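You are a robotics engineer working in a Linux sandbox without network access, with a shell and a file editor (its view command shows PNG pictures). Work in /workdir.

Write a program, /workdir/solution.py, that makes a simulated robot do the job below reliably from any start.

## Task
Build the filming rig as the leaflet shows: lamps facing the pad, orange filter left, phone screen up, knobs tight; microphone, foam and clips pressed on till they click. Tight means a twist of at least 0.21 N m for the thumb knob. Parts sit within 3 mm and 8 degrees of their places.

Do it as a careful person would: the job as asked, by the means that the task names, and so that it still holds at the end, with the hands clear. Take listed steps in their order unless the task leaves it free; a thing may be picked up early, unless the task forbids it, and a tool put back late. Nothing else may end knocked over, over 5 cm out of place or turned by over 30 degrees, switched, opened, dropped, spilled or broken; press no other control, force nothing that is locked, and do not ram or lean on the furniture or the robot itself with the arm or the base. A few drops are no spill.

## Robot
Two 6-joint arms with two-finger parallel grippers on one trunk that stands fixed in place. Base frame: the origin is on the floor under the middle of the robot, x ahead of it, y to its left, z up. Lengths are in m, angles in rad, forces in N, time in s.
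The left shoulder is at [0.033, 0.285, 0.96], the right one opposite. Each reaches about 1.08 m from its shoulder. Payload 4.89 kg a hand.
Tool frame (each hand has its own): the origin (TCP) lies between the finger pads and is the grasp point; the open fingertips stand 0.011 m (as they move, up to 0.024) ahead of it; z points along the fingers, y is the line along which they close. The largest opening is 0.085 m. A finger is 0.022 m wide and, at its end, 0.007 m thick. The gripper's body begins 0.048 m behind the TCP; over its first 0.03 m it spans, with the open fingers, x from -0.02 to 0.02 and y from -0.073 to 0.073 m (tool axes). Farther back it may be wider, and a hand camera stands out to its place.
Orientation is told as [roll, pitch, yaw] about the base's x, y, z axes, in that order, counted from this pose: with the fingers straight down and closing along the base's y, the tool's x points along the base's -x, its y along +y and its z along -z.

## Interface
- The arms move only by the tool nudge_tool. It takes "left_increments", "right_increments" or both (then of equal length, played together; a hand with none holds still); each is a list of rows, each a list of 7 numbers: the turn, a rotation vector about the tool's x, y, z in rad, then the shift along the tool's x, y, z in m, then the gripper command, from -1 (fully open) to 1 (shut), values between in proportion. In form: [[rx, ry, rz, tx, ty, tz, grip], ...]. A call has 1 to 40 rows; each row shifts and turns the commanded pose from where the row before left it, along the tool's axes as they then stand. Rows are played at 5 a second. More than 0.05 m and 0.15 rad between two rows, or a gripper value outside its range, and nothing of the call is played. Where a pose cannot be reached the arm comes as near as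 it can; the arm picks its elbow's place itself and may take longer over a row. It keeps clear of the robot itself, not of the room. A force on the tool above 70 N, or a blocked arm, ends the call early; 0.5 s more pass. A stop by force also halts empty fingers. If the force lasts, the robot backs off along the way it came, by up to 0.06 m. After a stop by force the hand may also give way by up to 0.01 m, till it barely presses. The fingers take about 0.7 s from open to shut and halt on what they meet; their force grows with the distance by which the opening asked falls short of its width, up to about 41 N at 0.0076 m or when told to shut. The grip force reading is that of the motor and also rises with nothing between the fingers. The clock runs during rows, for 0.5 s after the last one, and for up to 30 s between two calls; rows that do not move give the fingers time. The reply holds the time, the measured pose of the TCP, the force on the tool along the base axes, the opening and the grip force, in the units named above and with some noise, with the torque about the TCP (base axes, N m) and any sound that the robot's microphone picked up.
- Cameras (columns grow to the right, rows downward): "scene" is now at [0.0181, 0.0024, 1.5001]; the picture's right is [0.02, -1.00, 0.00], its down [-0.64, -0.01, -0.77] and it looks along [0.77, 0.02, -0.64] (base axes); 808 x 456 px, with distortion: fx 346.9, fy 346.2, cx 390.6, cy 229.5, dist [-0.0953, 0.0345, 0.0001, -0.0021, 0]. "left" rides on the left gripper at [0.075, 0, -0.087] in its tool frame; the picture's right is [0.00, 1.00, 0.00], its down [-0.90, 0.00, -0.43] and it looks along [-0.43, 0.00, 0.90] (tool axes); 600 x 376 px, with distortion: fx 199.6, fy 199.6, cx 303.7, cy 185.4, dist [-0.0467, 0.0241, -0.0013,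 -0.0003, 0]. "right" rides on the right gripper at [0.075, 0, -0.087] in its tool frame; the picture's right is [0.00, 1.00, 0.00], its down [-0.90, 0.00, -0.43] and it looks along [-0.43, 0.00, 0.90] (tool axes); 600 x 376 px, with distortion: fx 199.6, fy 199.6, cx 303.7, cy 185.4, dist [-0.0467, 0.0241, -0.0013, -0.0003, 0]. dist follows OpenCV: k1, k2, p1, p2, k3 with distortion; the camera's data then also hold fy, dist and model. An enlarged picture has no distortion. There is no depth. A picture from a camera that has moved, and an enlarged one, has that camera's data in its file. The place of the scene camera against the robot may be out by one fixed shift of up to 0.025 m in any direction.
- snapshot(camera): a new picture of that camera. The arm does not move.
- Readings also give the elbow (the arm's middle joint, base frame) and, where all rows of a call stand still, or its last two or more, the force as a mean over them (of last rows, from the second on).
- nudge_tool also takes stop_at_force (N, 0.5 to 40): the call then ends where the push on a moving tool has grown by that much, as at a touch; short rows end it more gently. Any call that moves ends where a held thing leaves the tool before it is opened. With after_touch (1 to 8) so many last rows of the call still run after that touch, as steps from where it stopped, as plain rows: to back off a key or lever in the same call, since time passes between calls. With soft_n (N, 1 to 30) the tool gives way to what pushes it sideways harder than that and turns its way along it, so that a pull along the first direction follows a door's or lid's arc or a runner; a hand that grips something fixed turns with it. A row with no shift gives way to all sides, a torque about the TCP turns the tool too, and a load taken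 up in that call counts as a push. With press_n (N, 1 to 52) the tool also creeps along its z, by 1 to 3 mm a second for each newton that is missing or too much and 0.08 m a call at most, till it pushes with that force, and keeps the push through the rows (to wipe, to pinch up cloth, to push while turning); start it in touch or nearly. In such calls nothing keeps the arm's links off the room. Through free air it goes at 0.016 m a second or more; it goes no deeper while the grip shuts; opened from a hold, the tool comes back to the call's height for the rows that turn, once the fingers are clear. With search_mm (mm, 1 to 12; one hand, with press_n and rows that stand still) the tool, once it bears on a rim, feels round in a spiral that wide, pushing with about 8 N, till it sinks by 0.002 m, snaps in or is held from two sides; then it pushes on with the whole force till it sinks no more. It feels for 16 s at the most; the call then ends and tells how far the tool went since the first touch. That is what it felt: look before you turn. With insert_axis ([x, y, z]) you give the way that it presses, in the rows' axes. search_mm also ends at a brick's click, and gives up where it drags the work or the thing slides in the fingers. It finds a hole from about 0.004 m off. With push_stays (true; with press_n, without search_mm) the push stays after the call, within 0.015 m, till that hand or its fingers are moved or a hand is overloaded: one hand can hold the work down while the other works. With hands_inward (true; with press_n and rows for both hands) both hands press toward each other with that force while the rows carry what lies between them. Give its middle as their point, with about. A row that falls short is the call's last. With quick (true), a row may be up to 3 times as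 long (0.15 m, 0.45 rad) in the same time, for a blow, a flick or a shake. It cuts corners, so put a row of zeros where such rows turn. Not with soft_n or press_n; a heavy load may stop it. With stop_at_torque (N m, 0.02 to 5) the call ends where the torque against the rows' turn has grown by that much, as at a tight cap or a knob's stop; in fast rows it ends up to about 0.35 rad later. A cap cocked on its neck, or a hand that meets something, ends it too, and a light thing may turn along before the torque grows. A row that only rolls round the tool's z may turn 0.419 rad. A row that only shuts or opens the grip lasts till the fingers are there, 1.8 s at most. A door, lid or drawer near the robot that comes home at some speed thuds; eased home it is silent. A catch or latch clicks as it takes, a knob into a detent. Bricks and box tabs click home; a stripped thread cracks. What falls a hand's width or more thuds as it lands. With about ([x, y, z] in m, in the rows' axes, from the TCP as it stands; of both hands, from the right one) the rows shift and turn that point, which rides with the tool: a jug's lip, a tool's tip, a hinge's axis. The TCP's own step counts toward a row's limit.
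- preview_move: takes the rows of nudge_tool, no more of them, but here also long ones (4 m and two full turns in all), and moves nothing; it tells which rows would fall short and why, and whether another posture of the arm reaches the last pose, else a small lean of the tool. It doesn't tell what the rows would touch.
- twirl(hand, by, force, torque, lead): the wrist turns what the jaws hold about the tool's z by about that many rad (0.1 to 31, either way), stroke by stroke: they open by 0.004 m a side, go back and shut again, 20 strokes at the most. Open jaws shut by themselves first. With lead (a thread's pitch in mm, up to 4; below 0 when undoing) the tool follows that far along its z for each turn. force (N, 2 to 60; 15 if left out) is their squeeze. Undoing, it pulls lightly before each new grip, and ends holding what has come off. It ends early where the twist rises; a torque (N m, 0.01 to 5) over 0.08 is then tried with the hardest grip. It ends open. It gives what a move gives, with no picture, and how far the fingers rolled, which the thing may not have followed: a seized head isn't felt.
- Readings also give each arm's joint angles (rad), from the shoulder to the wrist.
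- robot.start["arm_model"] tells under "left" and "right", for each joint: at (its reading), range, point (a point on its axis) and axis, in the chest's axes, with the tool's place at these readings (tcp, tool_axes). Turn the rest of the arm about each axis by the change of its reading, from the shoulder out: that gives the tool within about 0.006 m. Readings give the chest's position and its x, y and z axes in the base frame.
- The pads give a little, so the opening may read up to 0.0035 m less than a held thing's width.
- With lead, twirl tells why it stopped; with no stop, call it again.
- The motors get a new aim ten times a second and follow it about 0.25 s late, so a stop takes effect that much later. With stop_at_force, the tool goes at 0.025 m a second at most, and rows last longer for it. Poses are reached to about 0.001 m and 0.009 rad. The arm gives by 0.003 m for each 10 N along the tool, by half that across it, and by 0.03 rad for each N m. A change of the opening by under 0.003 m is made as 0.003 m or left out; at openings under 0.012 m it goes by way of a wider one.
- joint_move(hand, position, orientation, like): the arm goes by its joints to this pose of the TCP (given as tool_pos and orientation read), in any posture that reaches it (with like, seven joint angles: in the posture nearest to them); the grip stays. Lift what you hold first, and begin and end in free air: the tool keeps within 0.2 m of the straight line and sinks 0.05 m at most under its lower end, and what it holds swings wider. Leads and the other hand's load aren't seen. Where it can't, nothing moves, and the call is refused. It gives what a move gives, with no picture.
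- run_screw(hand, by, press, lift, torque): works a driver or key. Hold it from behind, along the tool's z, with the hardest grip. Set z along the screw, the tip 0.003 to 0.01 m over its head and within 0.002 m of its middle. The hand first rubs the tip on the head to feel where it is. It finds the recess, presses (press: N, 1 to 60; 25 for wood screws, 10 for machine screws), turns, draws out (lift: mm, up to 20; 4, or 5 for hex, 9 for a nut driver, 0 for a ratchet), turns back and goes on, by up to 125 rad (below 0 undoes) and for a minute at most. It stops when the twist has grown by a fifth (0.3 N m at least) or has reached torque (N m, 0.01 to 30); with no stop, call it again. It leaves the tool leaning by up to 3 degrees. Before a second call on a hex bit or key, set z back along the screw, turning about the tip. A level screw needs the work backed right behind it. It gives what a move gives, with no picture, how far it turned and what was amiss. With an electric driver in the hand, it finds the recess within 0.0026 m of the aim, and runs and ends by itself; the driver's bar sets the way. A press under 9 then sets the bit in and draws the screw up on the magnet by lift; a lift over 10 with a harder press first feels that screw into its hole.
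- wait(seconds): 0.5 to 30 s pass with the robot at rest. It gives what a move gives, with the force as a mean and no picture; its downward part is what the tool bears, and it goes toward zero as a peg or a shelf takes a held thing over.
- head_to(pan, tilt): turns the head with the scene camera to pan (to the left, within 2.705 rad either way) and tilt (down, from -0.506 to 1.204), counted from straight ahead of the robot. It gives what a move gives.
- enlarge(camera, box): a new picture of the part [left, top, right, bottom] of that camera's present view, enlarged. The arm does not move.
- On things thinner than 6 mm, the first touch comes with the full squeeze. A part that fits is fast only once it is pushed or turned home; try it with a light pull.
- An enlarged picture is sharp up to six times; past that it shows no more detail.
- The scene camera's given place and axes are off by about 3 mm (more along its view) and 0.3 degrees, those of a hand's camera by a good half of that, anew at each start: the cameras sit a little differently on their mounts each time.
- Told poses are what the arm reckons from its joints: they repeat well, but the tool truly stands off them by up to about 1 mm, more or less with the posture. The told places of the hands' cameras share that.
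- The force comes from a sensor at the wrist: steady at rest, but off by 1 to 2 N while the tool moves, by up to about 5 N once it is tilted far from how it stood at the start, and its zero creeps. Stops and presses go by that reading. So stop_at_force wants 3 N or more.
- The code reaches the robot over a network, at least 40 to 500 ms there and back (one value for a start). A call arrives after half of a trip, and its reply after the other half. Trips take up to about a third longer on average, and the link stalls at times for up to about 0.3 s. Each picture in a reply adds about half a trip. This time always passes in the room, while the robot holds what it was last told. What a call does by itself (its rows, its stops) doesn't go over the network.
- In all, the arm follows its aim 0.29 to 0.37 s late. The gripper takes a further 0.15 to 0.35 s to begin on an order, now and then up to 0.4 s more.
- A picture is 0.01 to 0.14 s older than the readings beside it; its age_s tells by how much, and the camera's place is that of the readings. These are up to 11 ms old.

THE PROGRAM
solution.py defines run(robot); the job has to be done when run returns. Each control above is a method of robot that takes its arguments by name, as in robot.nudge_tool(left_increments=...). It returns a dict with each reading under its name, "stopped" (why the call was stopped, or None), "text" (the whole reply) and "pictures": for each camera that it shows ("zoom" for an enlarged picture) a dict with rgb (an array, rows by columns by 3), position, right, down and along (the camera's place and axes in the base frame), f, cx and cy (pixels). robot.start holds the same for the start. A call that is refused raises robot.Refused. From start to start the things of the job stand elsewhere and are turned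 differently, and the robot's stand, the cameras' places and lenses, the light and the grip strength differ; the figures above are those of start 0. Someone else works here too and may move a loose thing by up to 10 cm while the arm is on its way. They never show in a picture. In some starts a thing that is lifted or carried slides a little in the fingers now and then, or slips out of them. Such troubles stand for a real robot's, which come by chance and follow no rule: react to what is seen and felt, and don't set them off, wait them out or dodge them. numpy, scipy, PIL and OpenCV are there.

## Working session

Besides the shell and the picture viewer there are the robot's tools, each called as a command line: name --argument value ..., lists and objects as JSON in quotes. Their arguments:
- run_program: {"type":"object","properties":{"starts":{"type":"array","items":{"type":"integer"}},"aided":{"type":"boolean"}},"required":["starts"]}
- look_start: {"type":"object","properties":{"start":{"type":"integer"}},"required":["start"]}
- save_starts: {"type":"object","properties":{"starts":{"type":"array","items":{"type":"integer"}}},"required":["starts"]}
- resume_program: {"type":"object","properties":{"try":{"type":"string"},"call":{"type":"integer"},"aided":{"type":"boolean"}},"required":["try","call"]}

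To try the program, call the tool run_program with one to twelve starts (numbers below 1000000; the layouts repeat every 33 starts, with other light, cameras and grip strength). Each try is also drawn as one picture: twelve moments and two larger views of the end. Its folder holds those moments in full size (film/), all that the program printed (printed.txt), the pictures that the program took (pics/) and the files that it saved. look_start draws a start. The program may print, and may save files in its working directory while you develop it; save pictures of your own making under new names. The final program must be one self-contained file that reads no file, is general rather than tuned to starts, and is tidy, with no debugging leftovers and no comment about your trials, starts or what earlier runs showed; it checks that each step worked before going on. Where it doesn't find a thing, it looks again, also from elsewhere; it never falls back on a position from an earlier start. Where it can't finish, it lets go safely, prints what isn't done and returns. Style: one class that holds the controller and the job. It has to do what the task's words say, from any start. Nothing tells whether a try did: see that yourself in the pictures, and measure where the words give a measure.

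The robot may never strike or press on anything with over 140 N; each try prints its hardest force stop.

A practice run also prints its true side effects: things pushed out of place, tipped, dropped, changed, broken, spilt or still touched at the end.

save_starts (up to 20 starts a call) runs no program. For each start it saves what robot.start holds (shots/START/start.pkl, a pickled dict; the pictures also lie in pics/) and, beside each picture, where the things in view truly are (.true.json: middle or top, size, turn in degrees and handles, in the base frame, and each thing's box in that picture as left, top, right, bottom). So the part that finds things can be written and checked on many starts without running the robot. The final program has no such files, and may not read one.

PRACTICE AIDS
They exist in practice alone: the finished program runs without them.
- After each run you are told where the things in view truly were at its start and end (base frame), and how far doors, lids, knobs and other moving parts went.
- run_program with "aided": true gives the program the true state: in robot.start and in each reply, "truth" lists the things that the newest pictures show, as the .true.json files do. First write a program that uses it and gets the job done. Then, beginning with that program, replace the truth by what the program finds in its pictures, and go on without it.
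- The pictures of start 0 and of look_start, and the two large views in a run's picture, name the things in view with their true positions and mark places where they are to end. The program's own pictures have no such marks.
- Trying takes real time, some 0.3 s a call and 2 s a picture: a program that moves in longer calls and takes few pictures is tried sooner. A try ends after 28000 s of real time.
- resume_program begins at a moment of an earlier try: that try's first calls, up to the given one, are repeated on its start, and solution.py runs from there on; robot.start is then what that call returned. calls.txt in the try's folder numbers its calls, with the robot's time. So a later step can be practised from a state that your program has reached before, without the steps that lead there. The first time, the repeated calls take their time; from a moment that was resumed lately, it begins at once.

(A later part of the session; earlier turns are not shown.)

```bash
cd /workdir; cat src/o_act.py | sed -n 1,330p
```

```text
    # ------------------------------------------------------------ taking and giving

    def widest_gap(self, hand, thing, tool, width, margins):
        """The widest opening that the surroundings allow for this grip."""
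        gaps = np.minimum(width + 2 * MM * np.array(margins), FULL_OPEN)
        rooms = np.array([self.jaw_room(hand, thing, thing.pose, tool[None], gap)[0] for gap in gaps])
        return gaps[np.argmax(rooms >= min(rooms.max(), 2.5 * MM))]

    def pick(self, thing, move):
        """Takes the part by the planned grip and lifts it. A grip that fails is less liked from then on."""
        hand, shape, soft = move.hand, thing.shape, thing.kind.name == "foam"
        tool = thing.pose @ move.grip
        thing.misses.append((hand.name, tool))
        gap = self.widest_gap(hand, thing, tool, move.width, (10, 7, 5, 3.5))
        self.clear_way(hand)
        self.set_gap(hand, gap)
        self.travel(hand, tool @ pose(-APPROACH * Z))
        view = self.shoot(hand, place(thing.pose, shape.middle), shape.radius + 0.005)
        T, support = refine(shape, thing.pose, [view], [0.002, 0.002, 0.0005, 0.01, 0.01, 0.02], self.others(thing))
        log("pick", thing.kind.name, hand.name, "gap %.1f" % (1000 * hand.gap), "support %.2f" % support, moved(thing.pose, T, shape)); show("pick", [view], [(shape, T)])  #D
        if support > 0.6 * thing.support and merit(shape, T, [view], support) > 0.25:
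            thing.pose, tool = T, T @ move.grip
        elif self.veiled(thing, view.pose[None, :3, 3])[0] < 0.4:
            thing.hint = place(thing.pose, shape.middle)
            raise Trouble("it is not where it was")
        hand.retreat = [tool @ pose(-APPROACH * Z)]
        self.settle(hand, hand.retreat[0], -tool[:3, 2], within=0.45 * MM)
        if not self.creep(hand, tool, 7, 0.004):
            raise Trouble("the fingers met something on their way", look=False)
        for squeeze in (move.width + MM, move.width - 0.005, move.width - 0.005) if soft else [0]:
            self.set_gap(hand, squeeze)
        if not soft and not max(move.width - 0.007, 0.002) < self.opening(hand) < move.width + 0.002:
            self.set_gap(hand, gap)
            raise Trouble("the fingers did not close on it", look=False)
        hand.retreat = [shifted(hand.aim, way) for way in self.way_out(thing)]
        hand.load, hand.hold, hand.width, hand.views = thing, inv(move.grip), move.width, []
        if not self.play(hand, path([hand.aim] + hand.retreat, 0.005), stop_at_force=20):
            self.play(hand, line(hand.aim, tool, 0.003))
            self.release(hand)
            raise Trouble("it is stuck", look=False)
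        hand.retreat, thing.misses, thing.pressed = [], thing.misses[:-1], False
        self.measure_hold(hand)

    def note_hold(self, hand, view):
        """Keeps a picture of the held part, in the tool's frame."""
        hand.views.append(Record(**{**vars(view), "pose": hand.mount, "blockers": self.blockers(hand, np.eye(4), False)}))

    def measure_hold(self, hand):
        """Finds how the part sits in the hand, which is in free air. Tells whether it has stayed as it was.

        It may have slid and turned between the pads. If not, the earlier pictures with their other backgrounds count too.
        """
        self.check_grip(hand)
        shape, soft, gap = hand.load.shape, hand.load.kind.name == "foam", self.opening(hand)
        if soft:
            across = hand.hold[1, :3]
            shape = make_shape([(shape.corners + np.outer(shape.corners @ across, across) * (gap / hand.width - 1), "red")])
        self.note_hold(hand, self.shoot(hand, place(hand.aim @ hand.hold, shape.middle), shape.radius + 0.012, past_load=False))
        newest, pads = hand.views[-1:], (tip_reach(gap) - 0.006) * Z

        def fitted(T, views, sigma):
            return refine(shape, T, views, sigma, pivot=place(inv(T), pads))

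        steady = fitted(hand.hold, hand.views[-5:], [0.0012, 0.0005, 0.0012, 0.012, 0.02, 0.012])[0]
        T, support = steady, fitted(steady, newest, [1e-4] * 3 + [1e-3] * 3)[1]
        seen = [support]  #D
        for spread, enough in (([0.004, 0, 0.004, 0.03, 0.1, 0], 0.9), ([0.012, 0.001, 0.012, 0.15, 0.5, 0.15], 0.6)):
            if support < enough:
                fits = [fitted(guess, newest, [0.0015, 0.0005, 0.0015, 0.03, 0.04, 0.02])
                        for guess in (T, shifted(T, spread[2] * Z), *wander(shape, hand.hold, newest, pose(pads), spread))]
                T, support = max([(T, support + min(0.1, 0.4 * (1 - support)))] + fits, key=lambda fit: fit[1])
                seen += [fit[1] for fit in fits]  #D
        log("hold", np.array([support] + seen), moved(hand.hold, T, shape), "open %.1f" % (1000 * gap), len(hand.views), "" if T is steady else "SLID"); show("hold", newest, [(shape, T)])  #D
        if soft and support < 0.7:
            self.set_gap(hand, 0)
            self.check_grip(hand)
        stayed = T is steady and np.abs(place(T, shape.corners) - place(hand.hold, shape.corners)).max() < 3 * MM
        hand.hold, hand.views = T, hand.views if stayed else newest
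        return stayed

    def check_grip(self, hand):
        """If the fingers have met, notes that the part is gone and has to be looked for around here."""
        if self.opening(hand) < 1.5 * MM:
            hand.load.pose, hand.load.hint, hand.load = None, place(hand.aim @ hand.hold, hand.load.shape.middle), None
            raise Trouble("it slipped out of the fingers")

    def release(self, hand):
        """Lets go of the part where it is and draws the hand back."""
        thing, hand.load = hand.load, None
        thing.pose, hand.retreat = self.measured(hand) @ hand.hold, [hand.aim @ pose(-APPROACH * Z)]
        self.set_gap(hand, self.widest_gap(hand, thing, hand.aim, max(self.opening(hand) + MM, hand.width), (7, 5, 3.5, 2)))
        self.draw_back(hand)

    def draw_back(self, hand):
        """Takes the hand back into free air the way it came."""
        stops, hand.retreat = hand.retreat, []
        if stops:
            self.play(hand, path([hand.aim] + stops, 0.004 if hand.load else 0.012))
            self.reckon(hand)

    def suits(self, hand, targets, ways):
        """Which of these poses of the held part the hand can reach, with room for itself, when shifted by each of the ways."""
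        good = np.ones(len(targets), bool)
        for way in ways:
            tools = shifted(targets, way) @ inv(hand.hold)
            good &= (reach_room(hand.name, tools) > 0) & (tools[:, 2, 2] < -0.2)
            good[good] = self.clearance(hand, tools[good], hand_balls(hand.width), far=5 * MM) > 0
        return good

    def put_down(self, hand, target=None):
        """Sets the held part down in that pose or, if the hand can't, in the best other one."""
        thing = hand.load
        if target is None or not self.suits(hand, target[None], [0.5 * MM * Z, 0.015 * Z])[0]:
            options = self.parking(thing, thing.kind.stands) + [(T, cost + 3) for T, cost in self.parking(thing, thing.kind.ups)]
            targets = np.concatenate([T @ like_turns(thing.kind.turns) for T, _ in options])
            costs = np.repeat([cost for _, cost in options], thing.kind.turns) + (targets @ inv(hand.hold))[:, 2, 2]
            order = np.argsort(costs)
            batches = (batch[self.suits(hand, batch, [0.5 * MM * Z, 0.015 * Z])] for batch in np.array_split(targets[order], len(order) // 100 + 1))
            target = next((batch[0] for batch in batches if len(batch)), None)
        if target is None:
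            T = hand.aim @ hand.hold
            target = resting(thing.shape, T[None, :3, :3], place(options[0][0], thing.shape.middle), MAT)[0]
        self.travel(hand, shifted(target, 0.015 * Z) @ inv(hand.hold))
        self.measure_hold(hand)
        tool = target @ inv(hand.hold)
        self.travel(hand, shifted(tool, 0.012 * Z))
        self.creep(hand, shifted(tool, -3 * MM * Z), 4, MM)
        log("PUT", offset(self, hand, target))  #D
        if thing.kind.name in FLAT and abs(target[2, 2]) < 0.95:
            self.let_down(hand)
        else:
            self.release(hand)

    def let_down(self, hand):
        """Lets go of a flat part that leans on an edge. Where it can turn between the pads, the hand first guides it down."""
        thing, T = hand.load, self.measured(hand) @ hand.hold
        fall = rotvec(turn_onto(T[:3, 2] * np.sign(T[2, 2]), Z))
        if abs(unit(fall) @ hand.aim[:3, 1]) > 0.9:
            pads = np.array([(x * MM, 0, tip_reach(hand.width) - 4 * MM) for x in (-8, 0, 8)])
            pad = pads[np.abs(place(inv(hand.hold), pads) - thing.shape.middle)[:, 2].argmin()]
            rise = rotvec(turn_onto(hand.aim[:3, 2], -Z))
            poses = np.array([pose(place(tipped(thing.shape, T, k * fall) @ inv(hand.hold), pad), rot(k * rise) @ hand.aim[:3, :3])
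                              for k in np.linspace(0, 0.85, 30)]) @ pose(-pad)
            free = (reach_room(hand.name, poses) > 0) & (self.clearance(hand, poses, hand_balls(hand.width + 0.01)) > 2 * MM)
            hand.load = None
            self.play(hand, poses[np.minimum.accumulate(free)], stop_at_force=15)
            log("LET DOWN", np.minimum.accumulate(free).sum(), self.reading(hand, "ft_force"), 1000 * self.opening(hand))  #D
            hand.load = thing
        self.release(hand)
        thing.pose = tipped(thing.shape, T, fall)

    # ------------------------------------------------------------ fitting

    def relocate(self, thing, T):
        """Notes a new pose of a part, which what is built on it shares."""
        for other in self.things:
            if other.host is thing:
                self.relocate(other, T @ inv(thing.pose) @ other.pose)
        thing.pose = T

    def peek(self, hand, tool, host, point, radius):
        """Measures the host around that point from two places near that pose of the tool, past what the hand holds."""
        offsets = np.array(list(product(*[np.arange(-3, 4) * 0.018] * 2, (0.012, 0.03, 0.055))))
        poses = shifted(np.tile(tool, (len(offsets), 1, 1)), offsets)
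        poses = poses[reach_room(hand.name, poses) > 0.002]
        poses = poses[self.clearance(hand, poses, self.outline(hand)) > 7 * MM]
        others, sigma = self.others(host), np.array([0.002, 0.002, 0.001, 0.006, 0.006, 0.01])
        if len(poses) > 1:
            insights = np.array([insight(host.shape, host.pose, self.imagine(hand, T, point, radius), others, point) for T in poses])
            spreads = np.linalg.inv(insights[:, None] + insights + np.diag(sigma ** -2.0))[..., [0, 1, 2], [0, 1, 2]] @ [1, 1, 0.3]
            away = np.linalg.norm(poses[:, :3, 3] - tool[:3, 3], axis=1)
            costs = np.log(spreads) + 3 * (away[:, None] + away) + 9 * np.eye(len(poses))
            views = []
            for T in poses[list(np.unravel_index(costs.argmin(), costs.shape))]:
                self.travel(hand, T)
                views.append(self.shoot(hand, point, radius))
                if hand.load:
                    self.note_hold(hand, views[-1])
            log("  peek spread %.2f" % (1000 * np.sqrt(spreads.flat[costs.argmin()])))  #D
        else:
            views = self.look_around(hand, point, radius + 0.02, 0.22, 2, 0.3)
        T, support = refine(host.shape, host.pose, views, sigma, others, pivot=place(inv(host.pose), point))
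        log("host", host.kind.name, len(views), "support %.2f" % support, "d", 1000 * (place(T @ inv(host.pose), point) - point), "r", np.degrees(rotvec(T[:3, :3] @ host.pose[:3, :3].T)), "lean", np.degrees(T[:2, 2])); show("host", views, [(host.shape, T)], others)  #D
        if support < 0.45:
            raise Trouble("the rig is not where it was")
        self.relocate(host, T)

    def seat(self, spot):
        """Where the part of that place is to end, and the way from there to where it is free."""
        host = spot.host.part.pose
        T = host @ spot.at
        if spot.posts:
            left, right = (place(post.part.pose, 0.1505 * Z) for post in spot.posts)
            T = pose((left + right) / 2, turn_onto(T[:3, 0], (right - left) * [1, 1, 0]) @ T[:3, :3])
        return T, host[:3, :3] @ spot.way

    def goal(self, spot):
        """Where the part of that place is let go, and the way from there to where it is free."""
        seat, way = self.seat(spot)
        return shifted(seat, spot.drop), way - spot.drop

    def best_like(self, hand, spot, like):
        """Of the part's like turns in its seat, the one nearest to the given one that suits the way it is held."""
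        (seat, way), likes = self.seat(spot), like_turns(hand.load.kind.turns)
        likes = likes[self.suits(hand, seat @ likes, [unit(way) * 1.5 * MM + spot.drop, way, way + HOVER * Z])]
        if not len(likes):
            self.put_down(hand)
            raise Trouble("it has to be gripped anew", look=False)
        return likes[np.abs(likes - like).sum((1, 2)).argmin()]

    def find_seat(self, hand, spot, like, hold):
        """Measures what a part is to sit on, with the tool turned as it is when it brings the part in that hold."""
        (seat, way), shape = self.seat(spot), self.kinds[spot.kind].shape
        T = shifted(seat @ like, way + HOVER * Z)
        radius = 0.05 if spot.posts else max(0.05, shape.high[:2].max() + 0.02)
        marks = [(post.part, place(post.part.pose, 0.16 * Z)) for post in spot.posts]
        for mark, point in marks or [(spot.host.part, seat[:3, 3] + way[2] * Z)]:
            self.peek(hand, shifted(T, (point - place(T, shape.middle)) * [1, 1, 0]) @ inv(hold), mark, point, radius)

    def line_up(self, hand, spot, like, aside, peeking):
        """Measures the held part, and the seat if peeking, and brings the part exactly before its seat, or that far aside.

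        Gives the pose that it is to reach.
        """
        for _ in range(3):
            like = self.best_like(hand, spot, like)
            if peeking:
                self.find_seat(hand, spot, like, hand.hold)
            seat, way = self.seat(spot)
            target = shifted(seat @ like, spot.host.part.pose[:3, :3] @ aside)
            self.travel(hand, shifted(target, way + HOVER * Z) @ inv(hand.hold))
            if self.measure_hold(hand):
                break
        target = target @ inv(like) @ self.best_like(hand, spot, like)
        goal = shifted(target, way + HOVER * Z) @ inv(hand.hold)
        if np.abs(goal - hand.aim).max() > 0.03:
            self.travel(hand, goal)
        self.settle(hand, goal, Z, hand.hold[:3, 3])
        return target

    def slide_in(self, hand, spot, target):
        """Moves the held part into its seat, and feels around for it if it is stopped at the mouth. Tells whether it got in."""
        way, tool, lamp, clicks = self.seat(spot)[1], target @ inv(hand.hold), spot.kind == "lamp", self.clicks
        slack = spot.slack if lamp else max(spot.slack, 0.3 * way[2])

        def short():
            return ((self.measured(hand) @ hand.hold)[:3, 3] - target[:3, 3]) @ unit(way)

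        hand.retreat, hand.views = [shifted(tool, way), shifted(tool, way + HOVER * Z)], []
        if lamp:
            touched = not self.creep(hand, shifted(hand.aim, -(HOVER + 4 * MM) * Z), 4, MM) and self.reply["stopped"]
            log("DOWN", bool(touched), offset(self, hand, target))  #D
            if not touched or self.measured(hand)[2, 3] > tool[2, 3] + 3 * MM:
                del hand.retreat[0]
                return False
            tool[2, 3] = hand.retreat[0][2, 3] = hand.aim[2, 3] - 0.4 * MM
            self.play(hand, hand.retreat[:1], 3)
        self.creep(hand, shifted(tool, -0.008 * unit(way)), 8 if lamp else 6, 1.3 * MM)
        log("IN", "short %.1f" % (1000 * short()), offset(self, hand, target))  #D
        if short() > slack and self.clicks == clicks:
            self.play(hand, [], 1, press_n=10, search_mm=3, insert_axis=(-unit(way) @ hand.aim[:3, :3]).tolist())
            log("IN searched", "short %.1f" % (1000 * short()), offset(self, hand, target))  #D
            if spot.host.kind == "lamp":
                spot.host.fast = spot.host.part.pressed = False
        hand.retreat[0] = shifted(hand.aim, way - (short() - MM) * unit(way))
        return self.clicks > clicks or -0.012 < short() < slack

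    def insert(self, hand, spot, like):
        """Guides the held part into its seat. Where that fails, it measures anew, and then tries a little to each side."""
        for attempt, aside in enumerate(1.3 * MM * np.array([0 * Z, 0 * Z, X, -X, Y, -Y])):
            if self.slide_in(hand, spot, self.line_up(hand, spot, like, aside, attempt or spot.kind not in LOFTY)):
                return
            self.draw_back(hand)
        self.put_down(hand)
        raise Trouble("it does not go in", look=False)

    def push(self, hand, force, out=Z):
        """Presses against that direction with that force, and eases off again."""
        self.creep(hand, shifted(hand.aim, -force * 0.7 * MM * out), force, MM)
        log("PUSHED", force, self.reading(hand, "ft_force"))  #D
        self.play(hand, line(hand.aim, self.measured(hand), 0.003))

    def press_home(self, thing, spot, force):
        """Presses a part that stands in its seat further in, with the shut fingers of the hand that can do it more upright."""
        out, balls = unit(self.seat(spot)[1]), hand_balls(0)
        point = place(thing.pose, thing.shape.high * Z) if out[2] > 0.5 else place(thing.pose, 0.022 * Z) + 0.031 * out
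        hands = sorted(self.hands.values(), key=lambda hand: np.linalg.norm(hand.aim[:3, 3] - point))
        for tilt, hand in product(np.radians([0, 15, -15, 30, -30, 45, -45]), hands):
            tools = np.array([pose(point, rot(yaw * Z) @ rot(tilt * Y) @ DOWN) @ pose(-tip_reach(0) * Z - 0.008 * np.sign(tilt) * X)
                              for yaw in np.radians(np.arange(0, 360, 15))])
            tools = tools[reach_room(hand.name, shifted(tools, 0.015 * out)) > 0.002]
            tools = tools[np.minimum(self.clearance(hand, tools, balls, self.obstacles(thing)),
                                     self.clearance(hand, shifted(tools, 0.004 * out), balls)) > 2 * MM]
            if len(tools):
                break
        else:
            raise Trouble("the fingers can't get at it")
        tool = tools[np.abs(tools - hand.aim).sum((1, 2)).argmin()]
        self.clear_way(hand)
        self.set_gap(hand, 0)
        self.travel(hand, shifted(tool, 0.015 * out))
        hand.retreat = [hand.aim, shifted(hand.aim, 0.015 * Z)]
        self.creep(hand, shifted(tool, -0.015 * out), 5, 1.3 * MM)
        self.push(hand, force, out)
        log("PRESSED", spot.name, 1000 * (self.measured(hand) - tool)[:3, 3] @ out)  #D
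        self.draw_back(hand)
        self.relocate(thing, shifted(thing.pose, -(self.misfit(spot, thing, thing.pose)[0] @ out) * out))

    def stroke(self, hand, knob):
        """The longest turn that the hand can give the knob with little tilt, as tool poses around its rim's middle."""
        rim, best = pose(place(knob.pose, KNOB_RIM)), []
        for tilt in np.radians([0, 10, -10, 20, -20, 30, -30, 40, -40, 50, -50]):
            grip = pose(turn=rot(tilt * Y) @ DOWN) @ pose((6 * MM - tip_reach(0.032)) * Z)
            poses = np.array([pose(turn=rot(-yaw * Z)) @ grip for yaw in np.arange(0, 4 * np.pi, STROKE_STEP)])
            free = np.min([reach_room(hand.name, rim @ poses @ pose(-back * Z)) for back in (0, APPROACH)], 0) > 0.004
            free &= self.clearance(hand, rim @ poses, hand_balls(KNOB_GAP), self.obstacles(knob)) > MM
            ends = np.flatnonzero(np.r_[True, ~free, True])
            longest = np.diff(ends).argmax()
            arc = poses[ends[longest]:ends[longest + 1] - 1]
            if len(arc) > len(best) and len(best) < 14:
                best = arc[max(0, len(arc) // 2 - 15):][:31]
        return best

    def twist(self, hand, knob):
        """The torque on the tool about the knob's axis."""
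        lever = self.measured(hand)[:3, 3] - knob.pose[:3, 3]
        return (self.reading(hand, "ft_torque") + np.cross(lever, self.reading(hand, "ft_force")))[2]

    def drift(self, hand, knob, poses):
```

```bash
cd /workdir; cat src/o_act.py | sed -n 330,600p
```

```text
    def drift(self, hand, knob, poses):
        """How the twist that the wrist reads changes along a stroke with open jaws, as a tilted tool swings round."""
        marks, readings = np.arange(0, len(poses), 2 + len(poses) // 16), [self.twist(hand, knob)]
        for last, mark in zip(marks, marks[1:]):
            self.play(hand, poses[last + 1:mark + 1])
            readings.append(self.twist(hand, knob))
        self.play(hand, poses[:marks[-1]][::-1])
        curve = np.polyval(np.polyfit(marks, readings, 2), np.arange(len(poses)))
        log("  drift", np.array(readings), curve[marks])  #D
        return curve - curve[0]

    def tighten(self, knob):
        """Runs a knob that sits on its stud down stroke by stroke, and turns it on in small steps till it is tight."""
        hand, arc = max(((hand, self.stroke(hand, knob)) for hand in self.hands.values()),
                        key=lambda pair: len(pair[1]) and min(len(pair[1]), 14) - 5 * pair[1][0][2, 2] + 0.01 * len(pair[1]))
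        if len(arc) < 5:
            raise Trouble("the hand has no room to turn it")
        log("stroke", hand.name, len(arc), np.degrees(angle(arc[0][:3, 2], -Z)))  #D
        self.clear_way(hand)
        self.set_gap(hand, KNOB_GAP)
        self.travel(hand, pose(place(knob.pose, KNOB_RIM)) @ arc[0] @ pose(-APPROACH * Z))
        turned, seen, snug, drift = 0.0, -np.inf, False, None
        while turned < 3 * THREAD:
            if turned > seen + 6:
                view, seen = self.shoot(hand, place(knob.pose, knob.shape.middle), 0.025), turned
                T, support = refine(knob.shape, knob.pose, [view], [0.001, 0.001, 0.002, 0.005, 0.005, 1e-4], self.others(knob))
                log("knob", "turned %.1f support %.2f" % (turned, support), moved(knob.pose, T, knob.shape), 1000 * T[:3, 3]); show("knob", [view], [(knob.shape, T)])  #D
                if support < 0.5:
                    raise Trouble("it is not on its stud")
                knob.pose = T
            poses, done = pose(place(knob.pose, KNOB_RIM)) @ arc, 0
            hand.retreat = [poses[0] @ pose(-APPROACH * Z)]
            self.settle(hand, poses[0], -poses[0][:3, 2], within=0.6 * MM)
            drift = self.drift(hand, knob, poses) if drift is None else drift
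            idle = self.twist(hand, knob) + drift
            self.set_gap(hand, 0)
            if not snug:
                pieces = np.array_split(poses[1:], min(1 + int(np.ptp(drift) / 0.06), len(arc) // 3))
                snug = not all(self.play(hand, piece, stop_at_torque=0.12) for piece in pieces)
                done = np.abs(poses - hand.aim).max((1, 2)).argmin()
            twists = [0.0]
            while snug and done < len(arc) - 1 and min(twists[-2:]) < TIGHT and twists[-1] < 1.3 * TIGHT and len(twists) < 40:
                step = np.clip(TIGHT - twists[-1], 0.02, 0.08)
                axis = pose(knob.pose[:3, 3])
                self.play(hand, [axis @ pose(turn=rot(-step * Z)) @ inv(axis) @ hand.aim], 3)
                done += step / STROKE_STEP
                twists.append(self.twist(hand, knob) - idle[int(done)])
                snug = len(twists) < 6 or max(twists) > 0.09
            log("  stroke", "done %.1f" % done, snug, np.array(twists), "open %.1f" % (1000 * self.opening(hand)))  #D
            hand.retreat, borne = [hand.aim @ pose(-APPROACH * Z)], self.twist(hand, knob)
            self.set_gap(hand, KNOB_GAP)
            log("  borne", borne - self.twist(hand, knob), "turned", turned + done * STROKE_STEP)  #D
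            if twists[-1] >= TIGHT and borne - self.twist(hand, knob) > 0.85 * TIGHT:
                return self.draw_back(hand)
            turned += done * STROKE_STEP
            knob.pose = shifted(knob.pose, -done * STROKE_STEP * LEAD * Z * (not snug))
            self.play(hand, poses[int(done):0:-1], 0)
        raise Trouble("it does not get tight")

    def misfit(self, spot, thing, T):
        """How far a part at that pose is shifted and turned from its seat."""
        seat, middle = self.seat(spot)[0], thing.shape.middle * Z
        turn = np.linalg.norm(rotvec((inv(seat @ like_turns(thing.kind.turns)) @ T)[:, :3, :3]), axis=1).min()
        shift = place(T, middle) - place(seat, middle)
        shift[2] -= np.clip(shift[2], -THREAD * LEAD, 0) * (spot.kind == "knob")
        return shift, angle(T[:3, 2], seat[:3, 2]) if thing.kind.turns == ROUND else turn

    def in_seat(self, thing, spot, views, within):
        """Whether the views show the part that near to its seat; None if it is hidden. A lamp may have slid along its shoe."""
        (seat, way), shape, others = self.seat(spot), thing.shape, self.others(thing)
        seats = seat @ like_turns(thing.kind.turns)
        T, support = max((refine(shape, guess, views, [min(0.4 * within, 0.002)] * 2 + [0.002] + [0.02] * 3, others)
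                          for guess in (seats[np.abs(seats - thing.pose).sum((1, 2)).argmin()], thing.pose)), key=lambda fit: fit[1])
        shift, turn = self.misfit(spot, thing, T)
        log("RESULT", spot.name, len(views), "%.2f" % support, 1000 * shift, "%.1f deg" % np.degrees(turn)); show("result", views, [(shape, T)], others)  #D
        if support < 0.45:
            return None if sum(len(visible_edges(shape, T, view, others)) for view in views) < 40 else False
        self.relocate(thing, T)
        shift -= np.clip(shift @ unit(way), 0, 0.01) * unit(way) * (spot.kind == "lamp")
        return np.linalg.norm(shift) < within and turn < 40 * within and shape.radius * angle(T[:3, 2], seat[:3, 2]) < 2 * within

    def slid_out(self, spot):
        """Whether the part of that place is a lamp that has left the end of its shoe."""
        out = self.misfit(spot, spot.part, spot.part.pose)[0] @ unit(self.seat(spot)[1])
        return spot.kind == "lamp" and out > (4 * MM if spot.part.pressed else 1.8 * MM)

    def confirm(self, thing, spot, views, within):
        """Whether the part sits in its place, as far as can be seen; if the views leave a doubt, it is looked at closely."""
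        if self.in_seat(thing, spot, views, within):
            return True
        host, point, radius = spot.host.part, place(thing.pose, thing.shape.middle), thing.shape.radius
        views = self.look_around(self.nearest_hand(point), point, radius + 0.03, max(0.19, 2 * radius), 3, thing=thing)
        T, support = refine(host.shape, host.pose, views, [0.002, 0.002, 0.001, 0.006, 0.006, 0.01], self.others(host))
        if support > 0.45:
            self.relocate(host, T)
        return self.in_seat(thing, spot, views, within) in (True, None)

    def click_in(self, hand, spot):
        """Presses the held part home. Nothing guides a clip along the bridge, so it is also tried a little to each side."""
        clicks, above, along = self.clicks, shifted(hand.aim, 3 * MM * Z), spot.host.part.pose[:3, 0]
        self.set_gap(hand, 0)
        self.push(hand, 24)
        for aside in (2.2, -2.2, 4.4, -4.4, 0) if spot.kind == "clip" else ():
            if self.clicks == clicks:
                start = shifted(above, aside * MM * along)
                self.play(hand, path([hand.aim, shifted(hand.aim, (above - hand.aim)[2, 3] * Z), start], 0.003), stop_at_force=10)
                self.creep(hand, shifted(start, -0.01 * Z), 6, 1.3 * MM)
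                log("CLIP ASIDE", aside, self.clicks - clicks)  #D
                self.push(hand, 24)

    def fit(self, hand, spot, like):
        """Puts the held part into its place."""
        thing, clicks = hand.load, self.clicks
        self.insert(hand, spot, like)
        if spot.kind in CLICKING and self.clicks == clicks:
            self.click_in(hand, spot)
        self.release(hand)
        self.secure(hand, thing, spot, clicks)

    def secure(self, hand, thing, spot, clicks):
        """Presses a part that stands in its seat till there is one more click, if it is to click, and checks how it sits."""
        if spot.kind in CLICKING and not thing.pressed:
            for force in (28, 34, 40):
                if self.clicks == clicks:
                    self.press_home(thing, spot, force)
            if self.clicks == clicks:
                raise Trouble("it gives no click", look=False)
            thing.pose[:3, 3], thing.pressed = self.seat(spot)[0][:3, 3], True
        point = place(thing.pose, thing.shape.middle)
        in_sight = angle(point - (hand.aim @ hand.mount)[:3, 3], hand.aim[:3, 2]) < 0.7
        if not self.confirm(thing, spot, [self.shoot(hand, point, thing.shape.radius + 0.02)] if in_sight else [], leeway(thing)):
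            raise Trouble("it does not sit in its place", look=False)
        thing.host, spot.part = spot.host.part, thing
        spot.fast = spot.kind != "knob" and not self.slid_out(spot)

    def fasten(self, spot):
        """Tightens a knob that is on its stud, or pushes a lamp back to the end of its shoe."""
        if spot.kind == "knob":
            self.tighten(spot.part)
        else:
            self.press_home(spot.part, spot, 7)
        spot.fast = spot.part.pressed = True

    # ------------------------------------------------------------ the job

    def holder(self, thing):
        return next((hand for hand in self.hands.values() if hand.load is thing), None)

    def choose(self, spots):
        """The next of these places to fill, with the part for it; mishaps step through the other choices."""
        things = [thing for thing in self.loose() if thing.kind.name in [spot.kind for spot in spots]]
        costs = {}
        for (i, thing), (j, spot) in product(enumerate(things), enumerate(spots)):
            if thing.kind.name == spot.kind and thing.pose is not None:
                seat, way = self.goal(spot)
                there = self.holder(thing).aim if self.holder(thing) else thing.pose
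                distance = np.linalg.norm(seat[:3, 3] - there[:3, 3])
                costs[i, j] = distance + (-9 if self.holder(thing) or distance < 0.01 else min(self.plan(thing, [(seat, 0)], way)[0], 3))
        if not costs:
            raise Trouble("its part can't be found")
        order = sorted(costs, key=lambda pair: 1.01 * costs[pair] + costs.get((1 - pair[0], 1 - pair[1]), 0) * (costs[pair] > 0))
        i, j = order[self.mishaps // 2 % len(order) * (costs[order[0]] > 0)]
        return things[i], spots[j]

    def set_aside(self, thing):
        """Moves a loose part that is in the way to free ground."""
        self.inspect(thing)
        up = max(all_ups(thing.kind), key=lambda way: thing.pose[2, :3] @ way)
        options = [option for option in self.parking(thing, [up]) if np.linalg.norm((option[0] - thing.pose)[:3, 3]) > 0.06]
        move = self.plan(thing, options, LIFT * Z)[1]
        if move is None:
            raise Trouble("another part is in the way")
        self.pick(thing, move)
        self.put_down(move.hand, move.target)

    def neighbours(self, thing, T, within):
        """The other loose parts that come that near to a part at that pose, the nearest first."""
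        points = place(T, np.vstack([thing.shape.edge, thing.shape.skin]))
        gaps = [(gap_to(other.shape, other.pose, points, 0.0).min(), other) for other in self.loose()
                if other is not thing and other.pose is not None and not self.holder(other)]
        return [other for gap, other in sorted(gaps, key=lambda pair: pair[0]) if gap < within]

    def bring(self, thing, spot):
        """Takes a part to its place, by way of regrips where it needs them."""
        for hand in self.hands.values():
            if hand.load is thing:
                self.measure_hold(hand)
                return self.fit(hand, spot, np.eye(4))
            if hand.load:
                self.put_down(hand)
        for _ in range(6):
            self.inspect(thing)
            (seat, way), (shift, turn) = self.goal(spot), self.misfit(spot, thing, thing.pose)
            if np.linalg.norm(shift) < leeway(thing) + 3 * MM * (spot.kind in ("microphone", "foam")) and turn < 40 * leeway(thing) and self.mishaps % 3 < 2:
                return self.secure(self.nearest_hand(seat[:3, 3]), thing, spot, self.clicks)
            crowd = self.neighbours(thing, seat, 4 * MM)
            cost, move = self.plan(thing, [(seat, 0)], way)
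            if cost > 2 and not crowd:
                cost, move = self.plan(thing, [(seat, 0)], way, self.parking(thing, thing.kind.stands))
            if move is None and spot.kind in FLAT and thing.pose[2, 2] < 0.8:
                move = self.plan_turning(thing, seat, way)
            if move is None or crowd:
                crowd += self.neighbours(thing, thing.pose, 0.04) + self.neighbours(thing, seat, 0.04)
                if not crowd:
                    raise Trouble("no grip serves", look=False)
                self.set_aside(crowd[0])
                continue
            log("PLAN", spot.name, "%.2f" % cost, move.hand.name, move.last, "tilt", np.degrees([angle((T @ move.grip)[:3, 2], -Z) for T in (thing.pose, move.target)]), "w", 1000 * move.width)  #D
            if move.last and spot.kind in LOFTY:
                self.find_seat(move.hand, spot, inv(seat) @ move.target, inv(move.grip))
            self.pick(thing, move)
            if move.last:
                return self.fit(move.hand, spot, inv(seat) @ move.target)
            self.put_down(move.hand, move.target)
        raise Trouble("it can't be stood up")

    def next_step(self):
        """The first step of the leaflet that is not done; empty if all are."""
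        return next((step for step in self.steps if not all(spot.fast for spot in step)), [])

    def advance(self):
        """Takes the job one part further. Tells whether the rig is built and checked."""
        for hand in self.hands.values():
            self.draw_back(hand)
        if self.stale:
            self.take_stock()
        step = self.next_step()
        slack = [spot for spot in step if spot.part and not spot.fast]
        if not step:
            self.check_rig()
            self.stale = bool(self.loose())
            return not self.next_step()
        if slack:
            self.fasten(slack[0])
        else:
            self.bring(*self.choose([spot for spot in step if spot.part is None]))
        return False

    def build(self):
        """Works through the leaflet as far as it gets, takes the hands away and tells what is left undone."""
        built, reason = False, "the parts do not stay in their places"
        for _ in range(60):
            if checkpoint(self, (self.next_step() or [Record(kind="end")])[0].kind): raise SystemExit  #D
            try:
                built, self.mishaps = self.advance(), 0
            except (Trouble, self.robot.Refused) as trouble:
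                log("TROUBLE", trouble)  #D
                self.mishaps, reason = self.mishaps + 1, str(trouble)
                self.stale |= getattr(trouble, "look", True) or self.mishaps % 3 == 0
            if built or self.mishaps == 9:
                break
        for hand in self.hands.values():
            try:
                self.draw_back(hand)
                if hand.load:
                    self.put_down(hand)
                self.follow(hand, PARKED[hand.name])
            except (Trouble, self.robot.Refused) as trouble:
                print(f"The {hand.name} hand stays where it is, as {trouble}.")
        undone = [spot.name for step in self.steps for spot in step if not spot.fast] or ["the last check"]
        print("The rig is built." if built else f"Not done, as {reason}: {', '.join(undone)}.")


def run(robot):
    RigBuilder(robot).build()
```

```bash
cd /workdir; cat src/f_kinds.py; ls runs/029_start24; ls runs/029_start24/ov | tail -8
```

```text
# ---------------------------------------------------------------- kinds of parts and ways to hold them

ROUND = 18
APPROACH, LIFT, HOVER = 0.045, 0.03, 0.006
REGRIP = 1.0
CLICKING, FLAT, LOFTY = ("microphone", "foam", "clip"), ("pad", "bridge", "phone"), ("bridge", "phone")
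KNOB_RIM, KNOB_GAP, STROKE_STEP = 12.5 * MM * Z, 0.044, np.radians(7.5)
THREAD, LEAD, TIGHT = 39.0, 0.19 * MM, 0.31


def like_turns(turns):
    return np.array([pose(turn=rot(Z * 2 * np.pi * k / turns)) for k in range(turns)])


def make_grips(shape, axis, width, centres, turns):
    """Tool poses on a part for jaws that close along that axis, for each of its like turns; with what each costs.

    A grip is the better the more of the pads it uses, the deeper it is and the nearer it is to their and the part's middle.
    """
    width *= MM
    tip = tip_reach(width)
    ahead = -Z if axis is not Z else -X
    signs = (1, -1) if turns % 2 or axis is Z else (1,)
    poses = np.array([pose(np.array(centre) * MM + turn @ [aside * MM, 0, overlap * MM - tip], turn)
                      for sign in signs for tilt in np.radians(np.arange(0, 360, 15))
                      for turn in [rot(axis * tilt) @ np.c_[np.cross(sign * axis, ahead), sign * axis, ahead]]
                      for centre in centres for aside in (-6, 0, 6) for overlap in (-1, 0.5, 2, 3.5, 5, 7, 10, 14)])
    pad = np.array([(x * MM, 0, tip - back * MM) for x in range(-9, 10, 3) for back in np.arange(0.5, 30, 1.5)])
    touching = np.all([gap_to(shape, np.eye(4), place(poses, pad + side * (width / 2 - 0.7 * MM) * Y), 0.0, MM) < 0
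                       for side in (-1, 1)], 0)
    count = np.maximum(touching.sum(1), 1)
    lever = np.sum(place(poses, pad) * touching[..., None], 1) / count[:, None] - shape.middle
    columns = ((tip - pad[:, 2]) * touching).reshape(len(poses), 7, -1).max(2)
    depth = columns.sum(1) / np.maximum(np.count_nonzero(columns, 1), 1)
    cost = (2.8 / np.sqrt(count) + 3 * np.exp(-depth / (6 * MM)) + np.linalg.norm(lever * [30, 30, 2], axis=1)
            + 25 * np.abs(touching @ pad[:, 0]) / count)
    poses, cost = poses[count > 5], cost[count > 5]
    balls = hand_balls(min(width + 4 * MM, FULL_OPEN))
    gaps = gap_to(shape, np.eye(4), place(poses, balls[:, :3]), balls[:, 3], 6 * MM)
    free = (gaps[:, :FINGER_BALLS].min(1) > MM) & (gaps[:, FINGER_BALLS:].min(1) > 2 * MM)
    return like_turns(turns)[:, None] @ poses[free], np.full(free.sum(), width), cost[free]


def part_kinds():
    """What there is to know of each kind of part.

    count: how many there are; turns: how many turns about z look alike; tones: what gives it away;
    ups: which sides may lie upward; stands: which of them it can be put down with;
    jaws: the axes, widths and points by which it can be held.
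    """
    def column(*heights):
        return [(0, 0, z) for z in heights]

    def pairs(z, *places):
        return [(s * x, s * y, z) for x, y in places for s in (-1, 1)]

    gel, rails, arms = [(Y, 34.9, column(32, 39, 46))], pairs(3.75, (0, 26.2)), pairs(3.75, (82, 0), (112, 0))
    table = {
        "base": (1, 1, ["slate"], [Z], [], []),
        "bridge": (1, 2, ["red"], [Z, -Z], [Z],
                   [(Y, 62.8, column(4)), (Y, 10.4, rails), (Y, 26, arms), (Z, 7.5, rails[1:] + arms[1::2] + [(82, 7, 3.75), (82, -7, 3.75)])]),
        "phone": (1, 2, ["black"], [Z, -Z], [Z],
                  [(Y, 56, column(4) + pairs(4, (24, 0), (48, 0))), (Z, 9, [(0, 20, 4.5), (50, 20, 4.5), (50, -20, 4.5)])]),
        "pad": (1, 2, ["red"], [Z, -Z], [Z],
                [(X, 58.2, column(7.5) + pairs(7.5, (0, 22), (0, 44))), (Z, 13, [(20, 0, 6.5), (20, 44, 6.5), (-20, 44, 6.5)])]),
        "orange filter": (1, 2, ["orange"], [Z, X], [X], gel),
        "blue filter": (1, 2, ["blue"], [Z, X], [X], gel),
        "upright": (2, 4, [], [Z, X], [X], [(X, 19.7, column(80, 135))]),
        "microphone": (1, ROUND, ["black"], [Z, X], [], [(X, 17.8, column(55))]),
        "clip": (2, 2, ["yellow"], [Z, -Z, X], [Z, X], [(Y, 71, column(10)), (X, 16, column(16)), (Z, 3.8, column(16.1))]),
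        "foam": (1, ROUND, ["red"], [Z, -Z, X, rot(0.4 * Y) @ -Z], [Z, X], [(X, 30, column(15))]),
        "battery": (2, 2, ["green"], [Z, -Z, X, Y], [Z, X, Y],
                    [(X, 10.8, column(19, 32)), (Y, 26.7, column(19, 32)), (Z, 37.8, column(18.9))]),
        "lamp": (2, 1, ["hole", "dark", "yellow"], [Z, -Z, X, -X, Y, -Y], [Z, X],
                 [(Y, 39.7, [(-3, 0, 25), (-3, 0, 38)]), (X, 32.3, [(0.15, -14, 36), (0.15, 14, 36)])]),
        "knob": (2, ROUND, ["hole", "dark"], [Z, -Z, X], [Z, X], [(X, 31.8, column(12.5))]),
    }
    grounds = {"base": [TABLE], "bridge": [TABLE, MAT, MAT + 0.01], "phone": [TABLE, MAT, MAT + 0.008]}
    shapes, kinds = part_shapes(), {}
    for name, (count, turns, tones, ups, stands, jaws) in table.items():
        kind = kinds[name] = Record(name=name, shape=shapes[name], count=count, turns=turns, tones=tones, ups=ups,
                                    stands=stands, grounds=grounds.get(name, [TABLE, MAT]))
        if jaws:
            grips, widths, costs = zip(*[make_grips(kind.shape, *jaw, turns) for jaw in jaws])
            kind.grips, kind.widths = np.concatenate(grips, 1), np.concatenate(widths)
            kind.costs = np.concatenate(costs) - min(map(np.min, costs))
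    return kinds


def leaflet_steps():
    """The leaflet's steps; each is a list of places that may be filled in any order.

    A place has the kind of its part, the place that it is built on, its pose there, and the way from that pose
    to where the part is free. A flat part is held to its full depth, so it has to be let go a little above its seat.
    """
    def spot(name, kind, host, at, way, yaw=0, drop=0):
        return Record(name=name, kind=kind, host=host, at=pose(np.array(at) * MM, rot(Z * yaw)), way=np.array(way) * MM,
                      drop=drop * MM * Z, slack=(5 if kind in CLICKING else 4.5 if drop else 2) * MM, posts=[], part=None, fast=False)

    sides = SIDE.items()
    base = spot("base", "base", None, (0, 0, 0), (0, 0, 0))
    microphone = spot("microphone", "microphone", base, (*RING_AT, 10), (0, 0, 15))
    lamps = [spot(f"{side} lamp", "lamp", base, (s * SHOE_AT[0], SHOE_AT[1], 8.4), (0, -27, 0), np.pi * (s > 0)) for side, s in sides]
    uprights = [spot(f"{side} upright", "upright", base, (s * SOCKET_AT[0], SOCKET_AT[1], 9.8), (0, 0, 29.7)) for side, s in sides]
    bridge = spot("bridge", "bridge", base, (0, SOCKET_AT[1], 160), (0, 0, 21.5))
    bridge.posts = uprights
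    return [[base], [spot("pad", "pad", base, (*PAD_AT, 9), (0, 0, 3), drop=1.5)], [microphone],
            [spot("foam", "foam", microphone, (0, 0, 70), (0, 0, 18))], lamps,
            [spot(f"{side} battery", "battery", lamp, (-6, 0, 26), (0, 0, 23)) for side, lamp in zip(SIDE, lamps)],
            [spot(kind, kind, lamp, (12.15, 0, 12), (0, 0, 37)) for kind, lamp in zip(("orange filter", "blue filter"), lamps)],
            uprights, [bridge],
            [spot(f"{side} knob", "knob", upright, (0, 0, 165.2), (0, 0, 7)) for side, upright in zip(SIDE, uprights)],
            [spot("phone", "phone", bridge, (0, 0, 6), (0, 0, 6.3), drop=3.5)],
            [spot(f"{side} clip", "clip", bridge, (40 * s, 0, 3), (0, 0, 12.5)) for side, s in sides]]


def leeway(thing):
    """How far from its seat a part may seem to be and still count as in it; a click tells more than a picture does."""
    return (7 if thing.pressed and thing.kind.name in CLICKING else 2.6) * MM


def part_balls(shape, hold):
    """Small balls on a part's edges and skin, in the frame that the part has this pose in."""
    points = np.vstack([shape.edge[::len(shape.edge) // 70 + 1], shape.skin[::len(shape.skin) // 50 + 1]])
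    return np.c_[place(hold, points), np.zeros(len(points))]


def ease(hand, kind, T, ways):
    """What each grip on a part at that pose costs that hand, as far as reach and tilt tell; the hand must also go these ways."""
    tools = T @ kind.grips
    costs = np.full(tools.shape[:2], np.inf)
    upper = tools[..., 2, 2] < -0.3
    room = np.min([reach_room(hand, shifted(tools[upper], way)) for way in ways], 0)
    tilt = np.arccos(np.clip(-tools[upper][:, 2, 2], -1, 1))
    costs[upper] = np.where(room > 0.002, 0.7 * tilt ** 2 + 0.3 * np.clip(1 - room / 0.025, 0, 1), np.inf)
    return costs + kind.costs / 2


def tipped(shape, T, turn):
    """The pose after a turn, given as a rotation vector, about the lowest corner; of several, the one that it tips toward."""
    corners = place(T, shape.corners)
    return moved_by(T, np.r_[0 * Z, turn], corners[(corners @ (0.1 * np.cross(turn, Z) - Z)).argmax()])


def upper_end(kind, T):
    """No cost for the grips near the top of a leaning part, which can then sink past the hand; else no end of it."""
    return np.where((T @ kind.grips)[..., 2, 3] > place(T, kind.shape.corners)[:, 2].max() - 0.015, 0, np.inf)


def headroom(kind, T):
    """No cost for the grips that keep the hand above the ground that a part at that pose lies on; else no end of it."""
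    tools, ground = T @ kind.grips, min(place(T, kind.shape.corners)[:, 2].min(), MAT)
    costs = np.zeros(tools.shape[:2])
    for width in np.unique(kind.widths):
        balls, rows = hand_balls(width), tools[:, kind.widths == width, 2]
        lowest = (rows[..., :3] @ balls[:, :3].T - balls[:, 3]).min(-1) + rows[..., 3]
        costs[:, kind.widths == width] = np.where(lowest > ground + 0.9 * MM, 0, np.inf)
    return costs


def cheapest(costs, extra, goals):
    """The cheapest chain of moves from state 0 to one of so many states after it, given the costs by hand, state and grip.

    Gives its cost and its moves as (hand, grip, from, to).
    """
    left = np.full(len(extra), np.inf)
    left[1:goals + 1] = extra[1:goals + 1]
    for _ in range(3):
        held = (costs + left[:, None]).min(1)
        left = np.minimum(left, (costs + held[:, None]).min((0, 2)) + extra)
    moves, state = [], 0
    while not 0 < state <= goals and left[0] < np.inf:
        hand, grip = np.unravel_index((costs[:, state] + (costs + left[:, None]).min(1)).argmin(), costs[:, 0].shape)
        moves.append((hand, grip, state, (costs[hand, :, grip] + left).argmin()))
        state = moves[-1][3]
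    return left[0], moves
calls.txt
ck
film
film.png
ov
pics
printed.txt
solution.py
0499_inspect0.jpg
0499_inspect1.jpg
0503_inspect.pkl
0503_inspect0.jpg
0503_inspect1.jpg
0507_inspect.pkl
0507_inspect0.jpg
0507_inspect1.jpg
```

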